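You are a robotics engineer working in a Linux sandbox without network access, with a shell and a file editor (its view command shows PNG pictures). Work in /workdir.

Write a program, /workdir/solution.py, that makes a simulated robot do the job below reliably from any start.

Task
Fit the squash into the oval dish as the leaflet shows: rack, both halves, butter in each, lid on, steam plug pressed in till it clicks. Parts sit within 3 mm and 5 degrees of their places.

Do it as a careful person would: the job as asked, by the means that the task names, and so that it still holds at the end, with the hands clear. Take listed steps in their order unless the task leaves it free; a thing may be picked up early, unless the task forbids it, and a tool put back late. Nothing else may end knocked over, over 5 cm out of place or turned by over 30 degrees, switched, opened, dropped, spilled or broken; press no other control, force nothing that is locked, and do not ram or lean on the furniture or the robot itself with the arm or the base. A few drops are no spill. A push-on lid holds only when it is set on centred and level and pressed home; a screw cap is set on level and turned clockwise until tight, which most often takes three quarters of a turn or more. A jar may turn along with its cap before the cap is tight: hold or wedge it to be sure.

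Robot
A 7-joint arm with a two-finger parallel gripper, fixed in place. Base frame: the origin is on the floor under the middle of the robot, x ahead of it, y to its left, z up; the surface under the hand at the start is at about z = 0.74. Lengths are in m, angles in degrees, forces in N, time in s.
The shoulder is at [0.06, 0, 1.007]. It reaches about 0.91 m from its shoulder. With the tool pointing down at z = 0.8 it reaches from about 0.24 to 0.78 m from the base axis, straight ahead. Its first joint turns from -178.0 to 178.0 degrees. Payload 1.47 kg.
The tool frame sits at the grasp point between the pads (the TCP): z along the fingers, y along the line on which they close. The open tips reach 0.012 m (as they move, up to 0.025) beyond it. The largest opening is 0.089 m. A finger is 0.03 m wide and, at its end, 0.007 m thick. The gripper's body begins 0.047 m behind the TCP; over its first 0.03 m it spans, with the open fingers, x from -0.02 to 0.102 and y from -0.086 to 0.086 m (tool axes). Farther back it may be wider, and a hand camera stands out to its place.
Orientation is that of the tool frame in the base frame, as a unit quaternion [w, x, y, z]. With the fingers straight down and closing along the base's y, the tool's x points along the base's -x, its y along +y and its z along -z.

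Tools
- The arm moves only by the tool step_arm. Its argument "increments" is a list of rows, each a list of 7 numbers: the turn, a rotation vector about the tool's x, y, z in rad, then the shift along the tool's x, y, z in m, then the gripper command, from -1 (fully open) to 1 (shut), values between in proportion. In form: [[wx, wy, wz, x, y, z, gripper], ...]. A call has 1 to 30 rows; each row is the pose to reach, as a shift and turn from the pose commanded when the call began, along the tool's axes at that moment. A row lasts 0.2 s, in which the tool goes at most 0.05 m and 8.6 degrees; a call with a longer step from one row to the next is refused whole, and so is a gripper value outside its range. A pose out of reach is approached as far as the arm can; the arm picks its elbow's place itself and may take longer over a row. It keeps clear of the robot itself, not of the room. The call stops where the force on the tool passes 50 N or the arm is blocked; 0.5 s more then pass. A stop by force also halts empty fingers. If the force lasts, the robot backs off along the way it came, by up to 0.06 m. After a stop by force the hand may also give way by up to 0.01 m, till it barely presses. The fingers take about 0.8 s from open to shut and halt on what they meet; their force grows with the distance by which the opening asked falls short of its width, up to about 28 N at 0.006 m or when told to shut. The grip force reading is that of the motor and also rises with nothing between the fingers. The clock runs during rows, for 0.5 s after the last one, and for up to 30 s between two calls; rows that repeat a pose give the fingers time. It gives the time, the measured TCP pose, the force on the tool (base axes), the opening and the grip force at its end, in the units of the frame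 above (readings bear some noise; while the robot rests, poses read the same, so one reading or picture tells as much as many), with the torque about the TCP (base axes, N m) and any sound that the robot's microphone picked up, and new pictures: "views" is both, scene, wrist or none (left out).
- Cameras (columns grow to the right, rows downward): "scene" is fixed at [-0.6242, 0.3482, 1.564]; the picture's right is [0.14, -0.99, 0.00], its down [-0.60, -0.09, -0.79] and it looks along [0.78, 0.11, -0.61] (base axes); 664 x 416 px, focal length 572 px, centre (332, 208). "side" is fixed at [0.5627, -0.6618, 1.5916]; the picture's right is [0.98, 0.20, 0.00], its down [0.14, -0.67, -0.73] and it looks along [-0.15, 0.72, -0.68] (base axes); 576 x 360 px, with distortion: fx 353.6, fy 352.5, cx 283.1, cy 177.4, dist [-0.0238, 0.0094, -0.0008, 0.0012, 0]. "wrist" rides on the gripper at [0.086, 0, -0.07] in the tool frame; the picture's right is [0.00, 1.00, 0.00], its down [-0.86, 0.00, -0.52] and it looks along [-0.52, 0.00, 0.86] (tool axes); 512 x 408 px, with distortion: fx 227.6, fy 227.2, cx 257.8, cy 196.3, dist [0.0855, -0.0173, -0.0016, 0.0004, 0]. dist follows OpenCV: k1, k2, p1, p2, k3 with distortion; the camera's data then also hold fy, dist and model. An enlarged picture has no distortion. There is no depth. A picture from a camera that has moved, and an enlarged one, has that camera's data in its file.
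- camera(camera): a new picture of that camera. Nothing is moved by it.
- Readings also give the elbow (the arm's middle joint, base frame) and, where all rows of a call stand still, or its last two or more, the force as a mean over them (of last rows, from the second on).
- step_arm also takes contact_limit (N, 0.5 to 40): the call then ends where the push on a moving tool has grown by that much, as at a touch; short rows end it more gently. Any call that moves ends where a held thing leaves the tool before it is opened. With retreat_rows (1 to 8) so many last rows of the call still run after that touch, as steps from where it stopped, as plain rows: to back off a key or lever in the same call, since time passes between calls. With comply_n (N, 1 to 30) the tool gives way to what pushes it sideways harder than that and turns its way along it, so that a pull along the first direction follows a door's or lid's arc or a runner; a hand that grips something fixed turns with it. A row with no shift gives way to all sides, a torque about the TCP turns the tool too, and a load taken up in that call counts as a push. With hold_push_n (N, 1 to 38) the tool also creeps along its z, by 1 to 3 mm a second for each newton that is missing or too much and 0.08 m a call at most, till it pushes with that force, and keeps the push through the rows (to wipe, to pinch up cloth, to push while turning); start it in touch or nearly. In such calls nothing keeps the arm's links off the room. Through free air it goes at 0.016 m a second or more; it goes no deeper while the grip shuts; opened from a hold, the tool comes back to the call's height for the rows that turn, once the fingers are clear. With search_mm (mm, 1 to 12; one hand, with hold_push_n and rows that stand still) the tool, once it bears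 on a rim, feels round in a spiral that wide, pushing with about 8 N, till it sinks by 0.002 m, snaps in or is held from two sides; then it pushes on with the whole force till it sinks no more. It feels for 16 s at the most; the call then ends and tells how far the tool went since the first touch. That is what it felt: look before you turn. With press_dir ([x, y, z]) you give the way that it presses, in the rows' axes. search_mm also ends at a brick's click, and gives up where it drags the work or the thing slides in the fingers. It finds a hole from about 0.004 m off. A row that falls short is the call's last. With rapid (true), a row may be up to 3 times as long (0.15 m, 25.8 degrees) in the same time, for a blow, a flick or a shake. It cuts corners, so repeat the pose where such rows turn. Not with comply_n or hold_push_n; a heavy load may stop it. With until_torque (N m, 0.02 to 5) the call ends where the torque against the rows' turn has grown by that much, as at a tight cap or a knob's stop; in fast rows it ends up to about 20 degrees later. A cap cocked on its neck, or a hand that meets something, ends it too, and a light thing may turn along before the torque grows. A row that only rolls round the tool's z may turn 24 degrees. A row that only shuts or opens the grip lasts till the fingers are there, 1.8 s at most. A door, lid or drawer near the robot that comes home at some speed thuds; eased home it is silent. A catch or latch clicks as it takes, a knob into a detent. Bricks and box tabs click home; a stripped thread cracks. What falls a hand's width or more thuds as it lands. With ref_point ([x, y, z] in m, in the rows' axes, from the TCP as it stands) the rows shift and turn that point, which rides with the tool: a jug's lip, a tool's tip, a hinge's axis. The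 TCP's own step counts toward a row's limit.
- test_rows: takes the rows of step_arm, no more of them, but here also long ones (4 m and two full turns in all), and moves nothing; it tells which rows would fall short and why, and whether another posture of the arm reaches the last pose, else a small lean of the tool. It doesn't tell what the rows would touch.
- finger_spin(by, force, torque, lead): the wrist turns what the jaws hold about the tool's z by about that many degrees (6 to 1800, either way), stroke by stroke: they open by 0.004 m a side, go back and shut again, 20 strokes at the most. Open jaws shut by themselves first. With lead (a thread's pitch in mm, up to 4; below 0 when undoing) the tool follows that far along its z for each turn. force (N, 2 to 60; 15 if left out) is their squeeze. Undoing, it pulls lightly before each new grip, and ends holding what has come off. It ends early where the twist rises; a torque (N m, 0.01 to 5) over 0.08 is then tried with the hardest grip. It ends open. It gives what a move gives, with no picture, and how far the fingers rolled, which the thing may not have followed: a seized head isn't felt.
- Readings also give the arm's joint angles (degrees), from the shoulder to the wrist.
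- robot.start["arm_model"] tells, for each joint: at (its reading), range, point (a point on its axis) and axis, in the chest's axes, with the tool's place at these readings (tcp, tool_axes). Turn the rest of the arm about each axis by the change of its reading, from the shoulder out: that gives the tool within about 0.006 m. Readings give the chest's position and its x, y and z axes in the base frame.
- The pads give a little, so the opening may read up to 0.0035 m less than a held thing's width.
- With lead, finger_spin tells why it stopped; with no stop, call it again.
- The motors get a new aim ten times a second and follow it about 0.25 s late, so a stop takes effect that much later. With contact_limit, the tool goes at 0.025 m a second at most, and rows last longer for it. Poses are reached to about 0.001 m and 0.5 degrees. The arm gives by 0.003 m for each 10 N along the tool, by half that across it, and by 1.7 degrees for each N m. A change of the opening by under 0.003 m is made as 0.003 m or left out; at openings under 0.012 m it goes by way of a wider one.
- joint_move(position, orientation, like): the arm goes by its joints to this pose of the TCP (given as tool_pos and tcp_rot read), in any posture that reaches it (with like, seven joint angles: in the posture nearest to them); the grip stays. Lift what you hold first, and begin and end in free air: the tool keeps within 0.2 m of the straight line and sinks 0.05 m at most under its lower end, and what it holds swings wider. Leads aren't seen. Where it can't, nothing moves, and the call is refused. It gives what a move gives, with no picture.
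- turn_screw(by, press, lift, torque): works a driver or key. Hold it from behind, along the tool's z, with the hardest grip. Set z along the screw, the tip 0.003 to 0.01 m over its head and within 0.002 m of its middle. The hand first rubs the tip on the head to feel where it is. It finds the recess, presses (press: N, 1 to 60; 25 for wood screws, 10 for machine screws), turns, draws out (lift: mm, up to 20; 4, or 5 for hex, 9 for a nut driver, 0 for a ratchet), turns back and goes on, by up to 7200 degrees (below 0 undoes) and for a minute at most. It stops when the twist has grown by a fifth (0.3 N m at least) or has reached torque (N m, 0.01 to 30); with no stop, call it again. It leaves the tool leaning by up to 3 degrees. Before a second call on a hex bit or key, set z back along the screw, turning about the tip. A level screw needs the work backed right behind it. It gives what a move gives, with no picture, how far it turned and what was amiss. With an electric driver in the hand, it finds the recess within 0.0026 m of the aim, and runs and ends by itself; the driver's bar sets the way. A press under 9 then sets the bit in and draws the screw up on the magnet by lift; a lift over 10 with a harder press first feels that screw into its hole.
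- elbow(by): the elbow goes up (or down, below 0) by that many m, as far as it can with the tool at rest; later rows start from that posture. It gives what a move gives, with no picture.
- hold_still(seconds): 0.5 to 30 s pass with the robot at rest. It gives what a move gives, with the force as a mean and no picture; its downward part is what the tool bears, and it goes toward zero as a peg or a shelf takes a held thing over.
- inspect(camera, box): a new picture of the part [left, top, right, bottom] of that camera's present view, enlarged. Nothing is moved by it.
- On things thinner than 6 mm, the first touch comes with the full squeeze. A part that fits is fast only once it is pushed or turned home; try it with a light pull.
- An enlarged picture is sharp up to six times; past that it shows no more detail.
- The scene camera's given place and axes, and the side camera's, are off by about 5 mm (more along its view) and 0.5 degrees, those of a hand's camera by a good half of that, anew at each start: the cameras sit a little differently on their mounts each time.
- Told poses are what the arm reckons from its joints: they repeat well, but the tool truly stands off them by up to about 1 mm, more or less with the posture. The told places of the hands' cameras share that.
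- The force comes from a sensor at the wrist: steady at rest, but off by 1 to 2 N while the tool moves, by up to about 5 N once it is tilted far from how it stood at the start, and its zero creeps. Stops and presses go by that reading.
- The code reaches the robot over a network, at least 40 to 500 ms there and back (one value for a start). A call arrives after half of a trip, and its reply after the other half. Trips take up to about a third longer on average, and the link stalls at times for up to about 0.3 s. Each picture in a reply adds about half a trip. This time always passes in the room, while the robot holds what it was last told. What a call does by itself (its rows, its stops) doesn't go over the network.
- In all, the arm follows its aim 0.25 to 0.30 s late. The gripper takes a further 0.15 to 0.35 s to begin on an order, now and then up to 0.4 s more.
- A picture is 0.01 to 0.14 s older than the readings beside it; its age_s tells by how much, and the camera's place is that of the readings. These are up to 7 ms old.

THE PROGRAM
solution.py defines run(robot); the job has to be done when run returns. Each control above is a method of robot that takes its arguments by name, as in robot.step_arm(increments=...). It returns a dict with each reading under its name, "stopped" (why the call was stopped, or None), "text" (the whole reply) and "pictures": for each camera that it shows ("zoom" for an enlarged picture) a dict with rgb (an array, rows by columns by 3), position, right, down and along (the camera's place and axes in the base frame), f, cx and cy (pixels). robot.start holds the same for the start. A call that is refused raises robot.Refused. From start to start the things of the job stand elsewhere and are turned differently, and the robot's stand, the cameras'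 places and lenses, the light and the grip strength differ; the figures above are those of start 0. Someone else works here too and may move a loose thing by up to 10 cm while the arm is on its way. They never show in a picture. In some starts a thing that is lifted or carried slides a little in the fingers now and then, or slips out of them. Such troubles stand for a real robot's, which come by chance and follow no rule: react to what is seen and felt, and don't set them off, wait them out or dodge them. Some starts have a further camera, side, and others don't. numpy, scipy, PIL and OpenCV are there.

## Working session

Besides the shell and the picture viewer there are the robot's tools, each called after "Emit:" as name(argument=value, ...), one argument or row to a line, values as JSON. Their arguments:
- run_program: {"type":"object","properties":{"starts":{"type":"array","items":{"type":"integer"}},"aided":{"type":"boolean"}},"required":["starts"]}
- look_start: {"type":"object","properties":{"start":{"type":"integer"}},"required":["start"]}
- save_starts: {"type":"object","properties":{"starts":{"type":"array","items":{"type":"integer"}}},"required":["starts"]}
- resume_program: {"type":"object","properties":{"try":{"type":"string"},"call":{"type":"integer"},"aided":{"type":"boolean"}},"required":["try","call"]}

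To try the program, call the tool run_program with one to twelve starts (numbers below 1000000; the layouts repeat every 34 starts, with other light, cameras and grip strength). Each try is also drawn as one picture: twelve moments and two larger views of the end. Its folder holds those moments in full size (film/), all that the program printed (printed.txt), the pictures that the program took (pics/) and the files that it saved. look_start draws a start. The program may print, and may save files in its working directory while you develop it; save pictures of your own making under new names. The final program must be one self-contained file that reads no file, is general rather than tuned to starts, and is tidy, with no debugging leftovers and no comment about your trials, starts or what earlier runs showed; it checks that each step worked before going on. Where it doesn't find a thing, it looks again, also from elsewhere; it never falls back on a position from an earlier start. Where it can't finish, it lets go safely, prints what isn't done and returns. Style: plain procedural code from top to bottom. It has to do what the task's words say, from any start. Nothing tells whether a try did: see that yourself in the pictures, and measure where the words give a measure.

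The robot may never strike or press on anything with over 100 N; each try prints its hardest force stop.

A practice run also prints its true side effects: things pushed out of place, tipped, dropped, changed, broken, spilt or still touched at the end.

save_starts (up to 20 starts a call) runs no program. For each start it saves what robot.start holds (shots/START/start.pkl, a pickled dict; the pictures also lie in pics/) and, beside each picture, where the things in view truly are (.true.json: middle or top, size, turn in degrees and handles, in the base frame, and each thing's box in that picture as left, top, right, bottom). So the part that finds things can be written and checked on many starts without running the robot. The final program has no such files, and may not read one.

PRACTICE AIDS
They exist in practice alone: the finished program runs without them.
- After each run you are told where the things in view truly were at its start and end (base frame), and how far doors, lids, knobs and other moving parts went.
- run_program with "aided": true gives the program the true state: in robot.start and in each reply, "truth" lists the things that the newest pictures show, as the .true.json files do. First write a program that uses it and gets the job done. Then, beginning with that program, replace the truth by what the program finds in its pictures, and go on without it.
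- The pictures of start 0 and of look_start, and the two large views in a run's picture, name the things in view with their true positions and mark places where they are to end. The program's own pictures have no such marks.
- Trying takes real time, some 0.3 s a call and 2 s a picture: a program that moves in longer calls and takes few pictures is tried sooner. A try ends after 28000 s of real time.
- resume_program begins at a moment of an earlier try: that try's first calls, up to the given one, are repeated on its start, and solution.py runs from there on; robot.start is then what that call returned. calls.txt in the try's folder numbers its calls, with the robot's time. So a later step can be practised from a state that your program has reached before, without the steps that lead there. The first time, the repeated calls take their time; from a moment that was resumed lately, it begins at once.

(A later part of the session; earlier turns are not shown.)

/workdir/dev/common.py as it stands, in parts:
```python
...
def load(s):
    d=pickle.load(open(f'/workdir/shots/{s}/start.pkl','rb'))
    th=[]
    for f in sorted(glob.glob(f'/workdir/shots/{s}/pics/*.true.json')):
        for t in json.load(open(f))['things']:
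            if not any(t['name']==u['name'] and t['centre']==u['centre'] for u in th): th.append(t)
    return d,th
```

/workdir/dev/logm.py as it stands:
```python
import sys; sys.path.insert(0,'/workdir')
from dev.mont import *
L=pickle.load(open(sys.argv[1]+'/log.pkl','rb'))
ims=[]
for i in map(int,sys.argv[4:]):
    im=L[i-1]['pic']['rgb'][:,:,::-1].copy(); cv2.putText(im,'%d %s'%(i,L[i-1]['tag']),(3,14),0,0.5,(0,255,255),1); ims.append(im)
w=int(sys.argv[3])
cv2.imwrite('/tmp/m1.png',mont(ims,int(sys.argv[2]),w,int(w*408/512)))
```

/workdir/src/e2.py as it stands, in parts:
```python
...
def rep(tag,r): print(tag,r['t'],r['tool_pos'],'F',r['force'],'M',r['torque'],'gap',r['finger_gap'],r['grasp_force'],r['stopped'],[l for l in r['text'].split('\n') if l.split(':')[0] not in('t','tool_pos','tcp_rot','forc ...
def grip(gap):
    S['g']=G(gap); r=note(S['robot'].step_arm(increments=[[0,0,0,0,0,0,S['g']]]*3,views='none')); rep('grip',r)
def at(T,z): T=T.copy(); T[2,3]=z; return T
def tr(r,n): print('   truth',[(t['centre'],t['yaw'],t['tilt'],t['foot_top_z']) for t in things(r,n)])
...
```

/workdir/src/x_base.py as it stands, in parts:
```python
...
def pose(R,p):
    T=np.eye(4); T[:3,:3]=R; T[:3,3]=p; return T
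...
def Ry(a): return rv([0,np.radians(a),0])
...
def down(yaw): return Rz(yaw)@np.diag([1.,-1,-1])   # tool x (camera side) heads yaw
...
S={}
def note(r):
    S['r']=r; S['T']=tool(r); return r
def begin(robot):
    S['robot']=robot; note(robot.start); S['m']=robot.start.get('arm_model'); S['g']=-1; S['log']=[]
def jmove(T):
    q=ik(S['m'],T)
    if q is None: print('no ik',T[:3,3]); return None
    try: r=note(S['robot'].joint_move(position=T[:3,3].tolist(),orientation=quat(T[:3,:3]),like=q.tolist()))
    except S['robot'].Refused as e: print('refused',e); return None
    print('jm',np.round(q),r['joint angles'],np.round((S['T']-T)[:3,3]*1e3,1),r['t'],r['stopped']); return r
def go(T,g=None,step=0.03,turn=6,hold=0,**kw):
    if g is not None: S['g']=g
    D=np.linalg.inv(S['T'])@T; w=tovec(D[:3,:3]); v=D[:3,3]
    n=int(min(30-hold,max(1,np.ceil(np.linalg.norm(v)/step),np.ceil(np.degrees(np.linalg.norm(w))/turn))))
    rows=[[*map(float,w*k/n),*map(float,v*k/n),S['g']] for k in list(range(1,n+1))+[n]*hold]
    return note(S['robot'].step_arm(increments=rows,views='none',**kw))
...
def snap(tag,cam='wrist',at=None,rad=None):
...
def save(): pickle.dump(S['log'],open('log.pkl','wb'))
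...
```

```bash
cd /workdir; d=$(ls -d runs/* | tail -1); grep -v '^jm' $d/printed.txt | cut -c1-260 | head -120
```

```text
down 8.1 [0.6261, 0.01, 0.795] F [0.2, -0.2, 0.5] M [0.03, 0.03, -0.01] gap 0.0396 0.0 None []
grip 11.1 [0.6262, 0.01, 0.7952] F [0.1, -0.2, 0.1] M [0.05, 0.06, 0.01] gap 0.0079 28.3 None ['mean force: [0.03, 0.02, 0.27]']
   truth [([0.626, 0.01, 0.77], -120.0, 0, [0.74, 0.8])]
lift 13.6 [0.6256, 0.0102, 0.8847] F [0.1, 0.3, -0.8] M [-0.03, 0.01, 0.0] gap 0.0079 27.9 None ['mean force: [-0.06, 0.16, -0.57]']
   truth [([0.626, 0.01, 0.86], -120.0, 1, [0.828, 0.891])]
carry 20.0 [0.379, 0.3653, 0.8852] F [0.1, 0.0, -0.6] M [0.01, 0.02, 0.0] gap 0.0079 28.2 None ['mean force: [-0.24, 0.11, -0.76]']
   truth [([0.379, 0.367, 0.86], 24.0, 0, [0.829, 0.89])]
near 24.6 [0.3787, 0.3656, 0.8096] F [-0.2, 0.0, -0.5] M [0.0, -0.02, 0.0] gap 0.0079 28.1 None []
   truth [([0.379, 0.366, 0.785], 24.0, 0, [0.754, 0.815])]
set 27.8 [0.3791, 0.3662, 0.801] F [0.1, 0.2, 0.3] M [0.04, 0.05, 0.01] gap 0.0079 27.6 stopped in row 12: the force on the tool changed by as much as was asked; the commanded pose now lies on the row's line, as far along as the tool got ["stopped in row 12: t
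   truth [([0.379, 0.366, 0.776], 24.0, 0, [0.746, 0.806])]
grip 29.5 [0.3791, 0.3662, 0.801] F [-0.1, 0.2, -0.1] M [-0.03, -0.01, 0.0] gap 0.03 0.1 None ['mean force: [-0.07, -0.02, 0.05]']
away 32.5 [0.3783, 0.3657, 0.9202] F [0.0, 0.1, 0.1] M [-0.01, 0.02, 0.0] gap 0.03 0.0 None []
   truth [([0.379, 0.366, 0.776], 24.0, 0, [0.746, 0.806])]
z axis . y 0.1736481776669303
z axis . y 0.17364817766693041
down 38.9 [0.429, 0.1503, 0.7984] F [-0.1, 0.1, 0.1] M [0.0, 0.0, 0.01] gap 0.042 0.1 None []
grip 41.7 [0.4294, 0.1502, 0.7988] F [-0.2, 0.3, -0.2] M [-0.04, -0.03, 0.0] gap 0.0084 0.1 None ['mean force: [-0.22, 0.19, -0.1]']
   truth [([0.456, 0.026, 0.765], -46.0, 0, [0.74, 0.791]), ([0.549, 0.187, 0.765], -145.0, 0, [0.74, 0.791])]
lift 44.4 [0.4293, 0.1508, 0.8903] F [-0.1, 0.0, -0.3] M [-0.02, -0.01, 0.0] gap 0.0084 0.0 None ['mean force: [-0.26, 0.13, -0.23]']
   truth [([0.456, 0.026, 0.765], -46.0, 0, [0.74, 0.791]), ([0.549, 0.187, 0.765], -145.0, 0, [0.74, 0.791])]
carry 48.6 [0.3045, 0.3799, 0.8895] F [0.0, 0.2, -0.2] M [-0.04, 0.0, 0.0] gap 0.0084 0.0 None ['mean force: [-0.11, 0.31, -0.23]']
   truth [([0.456, 0.026, 0.765], -46.0, 0, [0.74, 0.791]), ([0.549, 0.187, 0.765], -145.0, 0, [0.74, 0.791])]
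near 52.7 [0.3055, 0.3802, 0.8257] F [0.2, 0.1, -0.4] M [-0.03, 0.02, 0.0] gap 0.0084 0.1 None []
   truth [([0.456, 0.026, 0.765], -46.0, 0, [0.74, 0.791]), ([0.549, 0.187, 0.765], -145.0, 0, [0.74, 0.791])]
set 57.3 [0.3053, 0.3802, 0.8062] F [0.1, 0.4, -0.1] M [-0.07, 0.02, -0.01] gap 0.0084 0.0 None []
   truth [([0.456, 0.026, 0.765], -46.0, 0, [0.74, 0.791]), ([0.549, 0.187, 0.765], -145.0, 0, [0.74, 0.791])]
grip 59.0 [0.3053, 0.3802, 0.8063] F [0.1, 0.3, -0.1] M [-0.04, 0.02, -0.01] gap 0.0305 0.0 None ['mean force: [0.01, 0.36, -0.06]']
away 62.0 [0.3047, 0.38, 0.92] F [0.0, 0.2, -0.3] M [-0.03, 0.0, -0.01] gap 0.0305 0.2 None []
   truth [([0.456, 0.026, 0.765], -46.0, 0, [0.74, 0.791]), ([0.549, 0.187, 0.765], -145.0, 0, [0.74, 0.791])]
z axis . y 0.1736481776669303
z axis . y 0.17364817766693041
down 69.1 [0.5346, 0.2275, 0.7987] F [0.3, 0.2, -0.2] M [-0.04, 0.05, -0.01] gap 0.0425 0.1 None []
grip 71.6 [0.5345, 0.2275, 0.799] F [-0.5, -0.1, 2.0] M [-0.08, -0.04, -0.03] gap 0.0185 25.0 None ['mean force: [-0.34, 0.07, 0.79]']
   truth [([0.456, 0.026, 0.765], -46.0, 0, [0.74, 0.791]), ([0.549, 0.188, 0.765], -145.0, 0, [0.74, 0.791])]
lift 74.4 [0.5344, 0.2275, 0.8892] F [0.0, 0.2, -2.1] M [0.04, 0.03, 0.0] gap 0.018 24.7 None ['mean force: [-0.11, 0.24, -2.16]']
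   truth [([0.456, 0.026, 0.765], -46.0, 0, [0.74, 0.791]), ([0.548, 0.188, 0.854], -145.0, 1, [0.828, 0.881])]
carry 78.1 [0.4177, 0.43, 0.8903] F [0.2, 0.0, -2.1] M [0.06, 0.07, -0.01] gap 0.018 25.0 None ['mean force: [0.01, 0.26, -2.18]']
   truth [([0.456, 0.026, 0.765], -46.0, 0, [0.74, 0.791]), ([0.435, 0.392, 0.856], -141.0, 1, [0.829, 0.882])]
near 82.5 [0.4182, 0.4309, 0.824] F [-0.1, 0.5, -2.1] M [0.0, 0.03, 0.0] gap 0.018 24.7 None []
   truth [([0.456, 0.026, 0.765], -46.0, 0, [0.74, 0.791]), ([0.435, 0.392, 0.789], -141.0, 1, [0.763, 0.816])]
set 85.3 [0.4183, 0.4306, 0.8184] F [-0.2, 0.2, -1.7] M [0.03, 0.01, 0.0] gap 0.018 24.9 stopped in row 10: the force on the tool changed by as much as was asked; the commanded pose now lies on the row's line, as far along as the tool got ["stopped in row 10: 
   truth [([0.456, 0.026, 0.765], -46.0, 0, [0.74, 0.791]), ([0.435, 0.392, 0.784], -141.0, 1, [0.757, 0.81])]
grip 87.0 [0.4182, 0.4307, 0.8184] F [-0.1, 0.6, -0.1] M [-0.08, -0.01, 0.0] gap 0.0295 0.0 None ['mean force: [-0.22, 0.28, -0.28]']
away 89.8 [0.418, 0.4298, 0.9199] F [0.0, 0.1, -0.1] M [-0.02, 0.02, -0.01] gap 0.0295 0.1 None []
   truth [([0.456, 0.026, 0.765], -46.0, 0, [0.74, 0.791]), ([0.435, 0.393, 0.783], -141.0, 0, [0.758, 0.809])]
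down 95.8 [0.1467, 0.4063, 0.7785] F [0.1, 0.0, 0.3] M [0.0, 0.03, 0.0] gap 0.0396 0.1 None []
grip 98.4 [0.1468, 0.4064, 0.779] F [0.2, 0.0, 0.6] M [0.01, 0.05, 0.0] gap 0.0264 5.5 None ['mean force: [0.13, 0.01, 0.45]']
   truth [([0.146, 0.406, 0.753], -27.0, 0, [0.744, 0.762]), ([0.169, 0.45, 0.753], -26.0, 0, [0.744, 0.762])]
lift 101.0 [0.1469, 0.4055, 0.8648] F [0.3, -0.2, 0.1] M [0.03, 0.06, 0.0] gap 0.0264 5.5 None ['mean force: [0.17, 0.03, 0.32]']
   truth [([0.147, 0.405, 0.839], -27.0, 0, [0.83, 0.848]), ([0.169, 0.45, 0.753], -26.0, 0, [0.744, 0.762])]
carry 104.3 [0.3226, 0.3404, 0.865] F [-0.1, -0.1, 0.1] M [0.01, 0.0, 0.0] gap 0.0264 5.9 None ['mean force: [0.12, 0.02, 0.03]']
   truth [([0.321, 0.341, 0.839], -27.0, 0, [0.83, 0.849]), ([0.169, 0.45, 0.753], -26.0, 0, [0.744, 0.762])]
near 108.1 [0.3234, 0.3403, 0.8141] F [0.3, 0.2, 0.2] M [-0.02, 0.05, 0.0] gap 0.0264 6.5 None []
   truth [([0.323, 0.34, 0.789], -26.0, 0, [0.78, 0.798]), ([0.169, 0.45, 0.753], -26.0, 0, [0.744, 0.762])]
set 112.4 [0.3222, 0.3409, 0.7977] F [-0.2, 0.2, 0.4] M [-0.02, -0.02, 0.0] gap 0.0264 6.2 None []
   truth [([0.322, 0.341, 0.772], -27.0, 0, [0.763, 0.781]), ([0.169, 0.45, 0.753], -26.0, 0, [0.744, 0.762])]
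grip 114.2 [0.3221, 0.3409, 0.7969] F [-0.1, -0.2, 0.5] M [0.03, -0.01, 0.01] gap 0.0329 0.0 None ['mean force: [-0.05, -0.08, 0.32]']
away 117.4 [0.3219, 0.3408, 0.9205] F [0.0, 0.1, 0.4] M [-0.01, 0.01, -0.02] gap 0.0329 0.1 None []
   truth [([0.322, 0.341, 0.767], -27.0, 0, [0.758, 0.776]), ([0.169, 0.45, 0.753], -26.0, 0, [0.744, 0.762])]
down 124.3 [0.1686, 0.4497, 0.7785] F [0.1, -0.1, 0.1] M [0.01, 0.02, 0.01] gap 0.0401 0.1 None []
grip 127.0 [0.1688, 0.451, 0.7799] F [-0.1, 0.2, 0.9] M [0.0, 0.0, 0.01] gap 0.0264 5.4 None ['mean force: [-0.1, 0.09, 0.56]']
   truth [([0.322, 0.341, 0.767], -27.0, 0, [0.758, 0.776]), ([0.169, 0.451, 0.753], -26.0, 0, [0.744, 0.762])]
lift 129.6 [0.1699, 0.4492, 0.8644] F [0.2, -0.2, 0.1] M [0.03, 0.05, 0.0] gap 0.0264 6.3 None ['mean force: [0.13, -0.14, 0.22]']
   truth [([0.322, 0.341, 0.767], -27.0, 0, [0.758, 0.776]), ([0.17, 0.449, 0.837], -27.0, 0, [0.828, 0.846])]
carry 133.8 [0.4355, 0.3909, 0.8632] F [0.1, 0.0, 0.5] M [0.01, 0.02, 0.0] gap 0.0264 5.7 None ['mean force: [0.27, 0.02, 0.21]']
   truth [([0.322, 0.341, 0.767], -27.0, 0, [0.758, 0.776]), ([0.435, 0.391, 0.839], -27.0, 1, [0.829, 0.848])]
near 137.5 [0.4355, 0.3911, 0.8153] F [0.3, 0.0, 0.5] M [0.01, 0.05, 0.0] gap 0.0264 5.6 None []
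   truth [([0.322, 0.341, 0.767], -27.0, 0, [0.758, 0.776]), ([0.435, 0.392, 0.788], -27.0, 1, [0.779, 0.798])]
set 139.1 [0.4361, 0.3919, 0.8137] F [0.0, 0.2, 0.3] M [-0.02, 0.01, 0.01] gap 0.0264 6.0 stopped in row 4: the force on the tool changed by as much as was asked; the commanded pose now lies on the row's line, as far along as the tool got ["stopped in row 4: t
   truth [([0.322, 0.341, 0.767], -27.0, 0, [0.758, 0.776]), ([0.436, 0.392, 0.787], -27.0, 0, [0.778, 0.796])]
grip 140.9 [0.436, 0.392, 0.8137] F [-0.1, 0.3, 0.4] M [-0.04, -0.01, 0.01] gap 0.0329 0.2 None ['mean force: [0.06, 0.26, 0.37]']
away 143.7 [0.436, 0.3921, 0.9199] F [-0.1, -0.1, 0.3] M [0.01, -0.01, 0.0] gap 0.0329 0.0 None []
   truth [([0.322, 0.341, 0.767], -27.0, 0, [0.758, 0.776]), ([0.436, 0.392, 0.787], -27.0, 0, [0.778, 0.796])]
down 150.0 [0.0706, 0.6497, 0.806] F [0.1, 0.4, 0.4] M [-0.05, 0.03, 0.0] gap 0.06 0.0 None []
grip 152.7 [0.0697, 0.6499, 0.8056] F [-0.5, -0.4, 0.9] M [-0.22, -0.26, -0.14] gap 0.0391 28.3 None ['mean force: [0.15, -0.08, 0.59]']
   truth [([0.07, 0.65, 0.771], 140.0, 0, [0.74, 0.801])]
lift 155.5 [0.0706, 0.6509, 0.9001] F [0.1, 0.1, -3.9] M [-0.01, 0.02, 0.0] gap 0.0391 28.3 None ['mean force: [0.15, 0.12, -3.82]']
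   truth [([0.071, 0.651, 0.865], 140.0, 0, [0.834, 0.896])]
carry 161.0 [0.3785, 0.3648, 0.8992] F [0.1, -0.1, -4.0] M [0.02, 0.03, 0.01] gap 0.0391 28.1 None ['mean force: [0.3, -0.06, -3.85]']
   truth [([0.378, 0.366, 0.865], -156.0, 0, [0.833, 0.896])]
near 163.2 [0.3788, 0.3659, 0.8858] F [0.1, -0.1, -4.1] M [0.01, 0.02, 0.0] gap 0.0391 27.8 None []
   truth [([0.379, 0.366, 0.851], -156.0, 0, [0.82, 0.882])]
set 167.3 [0.3796, 0.3663, 0.8726] F [0.6, 0.0, -3.0] M [0.1, -0.03, -0.01] gap 0.0391 27.8 stopped in row 17: the force on the tool changed by as much as was asked; the commanded pose now lies on the row's line, as far along as the tool got ["stopped in row 1
   truth [([0.379, 0.367, 0.838], -156.0, 0, [0.807, 0.868])]
grip 169.2 [0.3797, 0.3664, 0.8726] F [0.2, -0.1, 0.4] M [0.01, 0.04, 0.0] gap 0.0595 0.0 None ['mean force: [0.14, -0.01, -0.17]']
away 170.9 [0.379, 0.3662, 0.9203] F [0.2, 0.3, 0.1] M [-0.03, 0.04, -0.01] gap 0.0595 0.0 None []
   truth [([0.379, 0.367, 0.837], -156.0, 0, [0.807, 0.868])]
[[ 0.70022527  0.1391731   0.70022527]
 [ 0.09841024 -0.99026807  0.09841024]
 [ 0.70710678  0.         -0.70710678]]
down 180.7 [0.1303, 0.2966, 0.7695] F [-0.1, 1.2, 0.9] M [-0.14, 0.1, -0.12] gap 0.0396 0.0 None []
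grip 182.6 [0.1305, 0.2967, 0.7696] F [-0.6, 1.2, 1.1] M [-0.13, 0.06, -0.12] gap 0.0221 28.0 None ['mean force: [-0.2, 1.19, 1.18]']
lift 185.8 [0.1288, 0.2969, 0.961] F [-0.2, 1.4, 0.7] M [-0.15, 0.07, -0.14] gap 0.0221 27.8 None []
   truth [([0.14, 0.298, 0.942], 129.0, 90, [0.931, 0.953])]
   truth [([0.379, 0.366, 0.893], -70.0, 0, [0.879, 0.906])]
ins 196.6 [0.3851, 0.3484, 0.8965] F [-0.1, 0.6, 2.1] M [-0.27, -0.08, 0.02] gap 0.0221 28.3 stopped in row 11: the force on the tool changed by as much as was asked; the commanded pose now lies on the row's line, as far along as the tool got ["stopped in row 
   truth [([0.378, 0.366, 0.885], -70.0, 0, [0.872, 0.899])]
grip 198.8 [0.3852, 0.3485, 0.8965] F [-0.1, 0.8, 1.9] M [-0.26, -0.07, 0.02] gap 0.0497 0.0 None ['mean force: [-0.07, 0.5, 2.04]']
   truth [([0.379, 0.367, 0.871], -77.0, 0, [0.857, 0.884])]
grip 205.4 [0.3789, 0.3666, 0.9603] F [0.2, 0.1, 0.1] M [0.0, 0.04, 0.0] gap 0.0 21.2 None ['mean force: [0.06, 0.15, 0.26]']
touch 210.9 [0.3795, 0.3661, 0.9087] F [0.0, -0.1, 0.8] M [-0.01, 0.02, 0.0] gap 0.0 22.4 stopped in row 19: the force on the tool changed by as much as was asked; the commanded pose now lies on the row's line, as far along as the tool got ["stopped in row 19:
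press 212.1 [0.3797, 0.3663, 0.9087] F [0.4, 0.3, 2.7] M [0.02, 0.03, 0.01] gap 0.0 22.1 None ['mean force: [0.1, 0.23, 2.45]']
press 213.3 [0.3798, 0.3664, 0.9087] F [-0.3, -0.2, 4.8] M [-0.04, 0.03, 0.0] gap 0.0 22.2 None ['mean force: [-0.37, -0.31, 4.65]']
press 214.5 [0.3798, 0.3665, 0.9086] F [-0.8, -1.1, 6.6] M [-0.05, 0.08, 0.01] gap 0.0 22.3 None ['mean force: [-0.99, -1.04, 6.49]']
press 215.7 [0.38, 0.3665, 0.9084] F [-1.9, -1.8, 9.9] M [-0.09, 0.03, 0.01] gap 0.0 22.0 None ['mean force: [-1.74, -1.75, 9.8]']
press 216.9 [0.3799, 0.3664, 0.9083] F [-1.9, -1.2, 11.5] M [-0.09, 0.09, 0.01] gap 0.0 22.5 None ['mean force: [-2.09, -1.56, 11.28]']
press 218.2 [0.38, 0.3664, 0.9083] F [-2.4, -1.9, 13.0] M [-0.08, 0.1, 0.01] gap 0.0 22.2 None ['mean force: [-2.56, -1.96, 12.95]']
press 219.4 [0.38, 0.3664, 0.9083] F [-3.1, -2.6, 14.5] M [-0.09, 0.11, 0.01] gap 0.0 21.8 None ['mean force: [-3.11, -2.56, 14.71]']
press 220.6 [0.3799, 0.3665, 0.9083] F [-2.3, -3.1, 16.0] M [-0.12, 0.09, 0.01] gap 0.0 22.1 None ['mean force: [-2.42, -3.21, 15.95]']
press 221.8 [0.38, 0.3665, 0.9082] F [-4.3, -3.8, 18.2] M [-0.15, 0.12, 0.01] gap 0.0 22.5 None ['mean force: [-4.14, -3.91, 18.12]']
press 223.0 [0.38, 0.3665, 0.9082] F [-5.2, -5.5, 21.8] M [-0.15, 0.21, 0.02] gap 0.0 22.2 None ['mean force: [-5.17, -5.24, 21.51]']
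press 224.2 [0.38, 0.3666, 0.9081] F [-5.0, -5.6, 23.1] M [-0.24, 0.13, 0.01] gap 0.0 22.3 None ['mean force: [-4.79, -5.92, 23.09]']
press 225.4 [0.38, 0.3666, 0.9081] F [-4.9, -6.7, 24.9] M [-0.19, 0.23, 0.01] gap 0.0 22.0 None ['mean force: [-5.24, -6.48, 24.77]']
grip 228.6 [0.3784, 0.3654, 0.9462] F [0.2, 0.2, 0.4] M [-0.03, 0.03, 0.0] gap 0.0888 0.1 None ['mean force: [-0.04, 0.1, 0.3]']
   truth [([0.379, 0.367, 0.871], -77.0, 0, [0.857, 0.884])]
```

```bash
cd /workdir; python3 -c "
import pickle
L=pickle.load(open('runs/005_start4/log.pkl','rb')); print([(i+1,l['tag']) for i,l in enumerate(L)])
for i in (8,9,10): print(i,[t['centre'] for t in L[i-1]['truth'] if 'half' in t['name']])"; tail -24 runs/005_start4/calls.txt | head -8;  python3 dev/logm.py runs/005_start4 5 400 2 5 7 18 21 23 34 37 39 42 45 47 50 52 53 55 56 57 59 60
```

```text
[(1, 'rack pre'), (2, 'rack at'), (3, 'rack shut'), (4, 'rack lifted'), (5, 'rack hover'), (6, 'rack near'), (7, 'rack set'), (8, 'rack done'), (9, 'squash half pre'), (10, 'squash half at'), (11, 'squash half shut'), (12, 'squash half lifted'), (13, 'squash half hover'), (14, 'squash half near'), (15, 'squash half set'), (16, 'squash half done'), (17, 'squash half pre'), (18, 'squash half at'), (19, 'squash half shut'), (20, 'squash half lifted'), (21, 'squash half hover'), (22, 'squash half near'), (23, 'squash half set'), (24, 'squash half done'), (25, 'butter round pre'), (26, 'butter round at'), (27, 'butter round shut'), (28, 'butter round lifted'), (29, 'butter round hover'), (30, 'butter round near'), (31, 'butter round set'), (32, 'butter round done'), (33, 'butter round pre'), (34, 'butter round at'), (35, 'butter round shut'), (36, 'butter round lifted'), (37, 'butter round hover'), (38, 'butter round near'), (39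, 'butter round set'), (40, 'butter round done'), (41, 'lid pre'), (42, 'lid at'), (43, 'lid shut'), (44, 'lid lifted'), (45, 'lid hover'), (46, 'lid near'), (47, 'lid set'), (48, 'lid done'), (49, 'plug pre'), (50, 'plug at'), (51, 'plug lifted'), (52, 'plug z'), (53, 'plug hover'), (54, 'plug z'), (55, 'plug z'), (56, 'gripper'), (57, 'gripper'), (58, 'plug top'), (59, 'press pre'), (60, 'end'), (61, 'gripper'), (62, 'gripper')]
8 [[0.444, 0.11, 0.765], [0.549, 0.187, 0.765]]
9 [[0.456, 0.026, 0.765], [0.549, 0.187, 0.765]]
10 [[0.456, 0.026, 0.765], [0.549, 0.187, 0.765]]
140 201.2 s step_arm
141 203.3 s joint_move
142 203.3 s camera
143 205.4 s step_arm
144 206.4 s step_arm
145 206.5 s camera
146 210.9 s step_arm
147 212.1 s step_arm
```

View /tmp/m1.png

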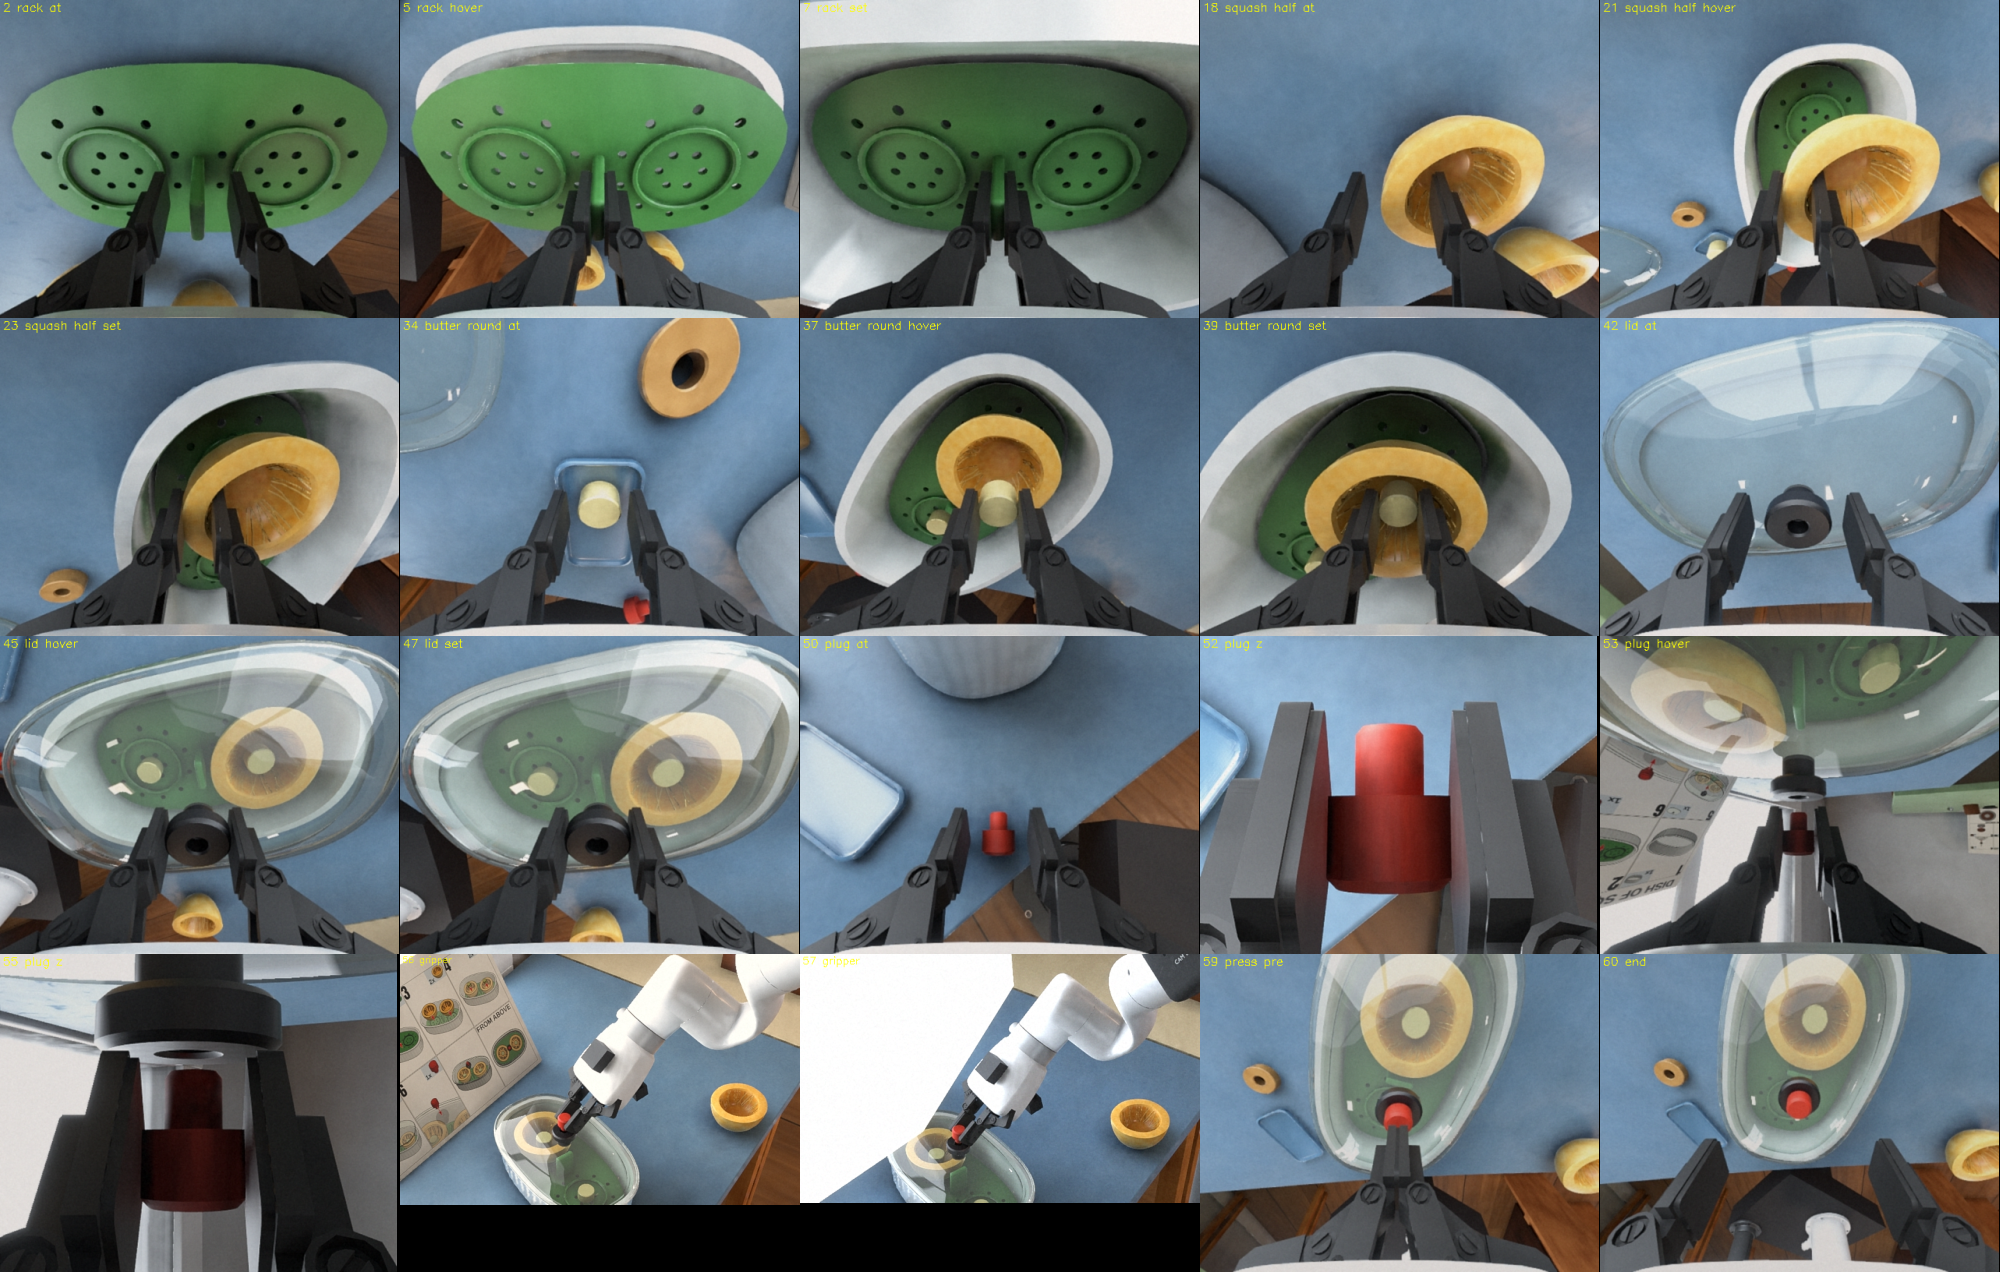

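```bash
cd /workdir
cat > src/e3.py <<'E'
def run(robot):
    begin(robot); S['m']=MODEL; S['g']=1
    for f in (20,26,30,34,38):
        r=note(robot.step_arm(increments=[[0,0,0,0,0,0,1]]*10,views='none',hold_push_n=f)); rep('press%d'%f,r); print([ (k,v) for k,v in r.items() if 'ound' in k or 'heard' in k])
    dc=np.array([.379,.366]); go(at(S['T'],1.0)); grip(.03); tr(snap('end'),'steam plug')
    for h in (49,110):
        R=down(h)@Ry(80); T=pose(R,np.r_[dc,.90]-R@[0,0,.04])
        jmove(at(T,1.0)); rep('go',go(T,step=.01)); snap('h')
        snap('gripper','scene',at=S['T'][:3]@[0,0,-.1,1],rad=.2); snap('gripper','scene',at=S['T'][:3]@[0,0,-.03,1],rad=.08); go(at(T,1.0))
    save()
E
(cat src/x_base.py; python3 -c "
from dev.common import *
print('MODEL=',load(4)[0]['arm_model'])"; sed -n '1,/^def run/p' src/e2.py | head -n -1; cat src/e3.py) > solution.py
```

```text
(no output)
```

Emit:
resume_program(
  try="005_start4",
  call=146,
  aided=true,
)

```text
start 4: the program crashed; ended at 231 s after 11 calls; force stops 0; side effects: none; picture: runs/006_start4/film.png
truly, at the start (base frame, m): oval dish middle [0.379, 0.366, 0.777], turned 24.0 degrees; steaming rack middle [0.626, 0.01, 0.77], turned -120.0 degrees; small squash half middle [0.444, 0.11, 0.765], turned -45.0 degrees; herb butter round middle [0.147, 0.406, 0.753], turned -26.0 degrees; small squash half middle [0.549, 0.187, 0.765], turned -145.0 degrees; herb butter round middle [0.169, 0.45, 0.753], turned -26.0 degrees; domed lid middle [0.07, 0.65, 0.77], turned 140.0 degrees; steam plug middle [0.142, 0.298, 0.751], turned 8.0 degrees; squash leaflet middle [0.625, 0.575, 0.873], turned -49.0 degrees
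truly, at the end (base frame, m): oval dish middle [0.379, 0.366, 0.777], turned 24.0 degrees; steaming rack middle [0.379, 0.367, 0.776], turned 24.0 degrees; small squash half middle [0.456, 0.026, 0.765], turned -46.0 degrees; herb butter round middle [0.322, 0.341, 0.767], turned -27.0 degrees; small squash half middle [0.435, 0.393, 0.783], turned -141.0 degrees; herb butter round middle [0.436, 0.393, 0.787], turned -27.0 degrees; domed lid middle [0.381, 0.368, 0.837], turned -156.0 degrees; steam plug middle [0.381, 0.368, 0.87], turned -78.0 degrees; plug stand middle [0.239, 0.504, 0.747], turned -45.0 degrees; butter saucer middle [0.158, 0.428, 0.744], turned 64.0 degrees; squash leaflet middle [0.625, 0.575, 0.873], turned -49.0 degrees
press20 213.5 [0.3799, 0.3669, 0.9081] F [-4.8, -5.8, 20.8] M [-0.21, 0.15, 0.02] gap 0.0 21.9 None ['mean force: [-4.41, -5.16, 18.25]']
[]
press26 216.1 [0.3799, 0.367, 0.908] F [-6.1, -7.6, 25.7] M [-0.27, 0.24, 0.02] gap 0.0 21.5 None ['mean force: [-6.06, -7.51, 25.28]']
[]
press30 218.7 [0.3811, 0.368, 0.9071] F [-7.5, -8.3, 30.6] M [-0.25, 0.25, 0.01] gap 0.0 22.0 None ['mean force: [-7.14, -8.21, 29.36]', 'heard: snap']
[('heard', 'snap')]
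press34 221.3 [0.3812, 0.3681, 0.9071] F [-8.5, -9.6, 33.7] M [-0.27, 0.29, 0.02] gap 0.0 21.9 None ['mean force: [-8.63, -9.57, 33.54]']
[]
press38 223.9 [0.3813, 0.3682, 0.9071] F [-9.8, -9.7, 38.2] M [-0.3, 0.3, 0.0] gap 0.0 22.2 None ['mean force: [-9.52, -10.16, 37.72]']
[]
grip 227.2 [0.3802, 0.366, 0.9766] F [-0.2, 0.1, -0.1] M [-0.01, -0.02, 0.0] gap 0.03 0.1 None ['mean force: [-0.07, 0.07, 0.35]']
pic 1 end wrist
   truth [([0.381, 0.368, 0.87], -78.0, 0, [0.856, 0.883])]
refused it found no way there; nothing moved
go 231.0 [0.3531, 0.3365, 0.9075] F [-1.2, 2.5, 2.5] M [-0.33, 0.22, -0.37] gap 0.03 0.1 None []
pic 2 h wrist
Traceback (most recent call last):
  File "solution.py", line 89, in run
    snap('gripper','scene',at=S['T'][:3]@[0,0,-.1,1],rad=.2); snap('gripper','scene',at=S['T'][:3]@[0,0,-.03,1],rad=.08); go(at(T,1.0))
    ~~~~^^^^^^^^^^^^^^^^^^^^^^^^^^^^^^^^^^^^^^^^^^^^^^^^^^^^
  File "solution.py", line 60, in snap
    c=dict(rb.start['pictures'][cam])
           ~~~~~~~~~~~~~~~~~~~~^^^^^
KeyError: 'scene'
```

```bash
cd /workdir; d=$(ls -d runs/* | tail -1); head -12 $d/printed.txt | cut -c1-400;  python3 dev/logm.py $d 3 600 2 3 4 5 6 7
```

```text
press20 213.5 [0.3799, 0.3669, 0.9081] F [-4.8, -5.8, 20.8] M [-0.21, 0.15, 0.02] gap 0.0 21.9 None ['mean force: [-4.41, -5.16, 18.25]']
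[]
press26 216.1 [0.3799, 0.367, 0.908] F [-6.1, -7.6, 25.7] M [-0.27, 0.24, 0.02] gap 0.0 21.5 None ['mean force: [-6.06, -7.51, 25.28]']
[]
press30 218.7 [0.3811, 0.368, 0.9071] F [-7.5, -8.3, 30.6] M [-0.25, 0.25, 0.01] gap 0.0 22.0 None ['mean force: [-7.14, -8.21, 29.36]', 'heard: snap']
[('heard', 'snap')]
press34 221.3 [0.3812, 0.3681, 0.9071] F [-8.5, -9.6, 33.7] M [-0.27, 0.29, 0.02] gap 0.0 21.9 None ['mean force: [-8.63, -9.57, 33.54]']
[]
press38 223.9 [0.3813, 0.3682, 0.9071] F [-9.8, -9.7, 38.2] M [-0.3, 0.3, 0.0] gap 0.0 22.2 None ['mean force: [-9.52, -10.16, 37.72]']
[]
grip 227.2 [0.3802, 0.366, 0.9766] F [-0.2, 0.1, -0.1] M [-0.01, -0.02, 0.0] gap 0.03 0.1 None ['mean force: [-0.07, 0.07, 0.35]']
pic 1 end wristTraceback (most recent call last):
  File "/workdir/dev/logm.py", line 3, in <module>
    L=pickle.load(open(sys.argv[1]+'/log.pkl','rb'))
                  ~~~~^^^^^^^^^^^^^^^^^^^^^^^^^^^^^
FileNotFoundError: [Errno 2] No such file or directory: 'runs/006_start4/log.pkl'
```

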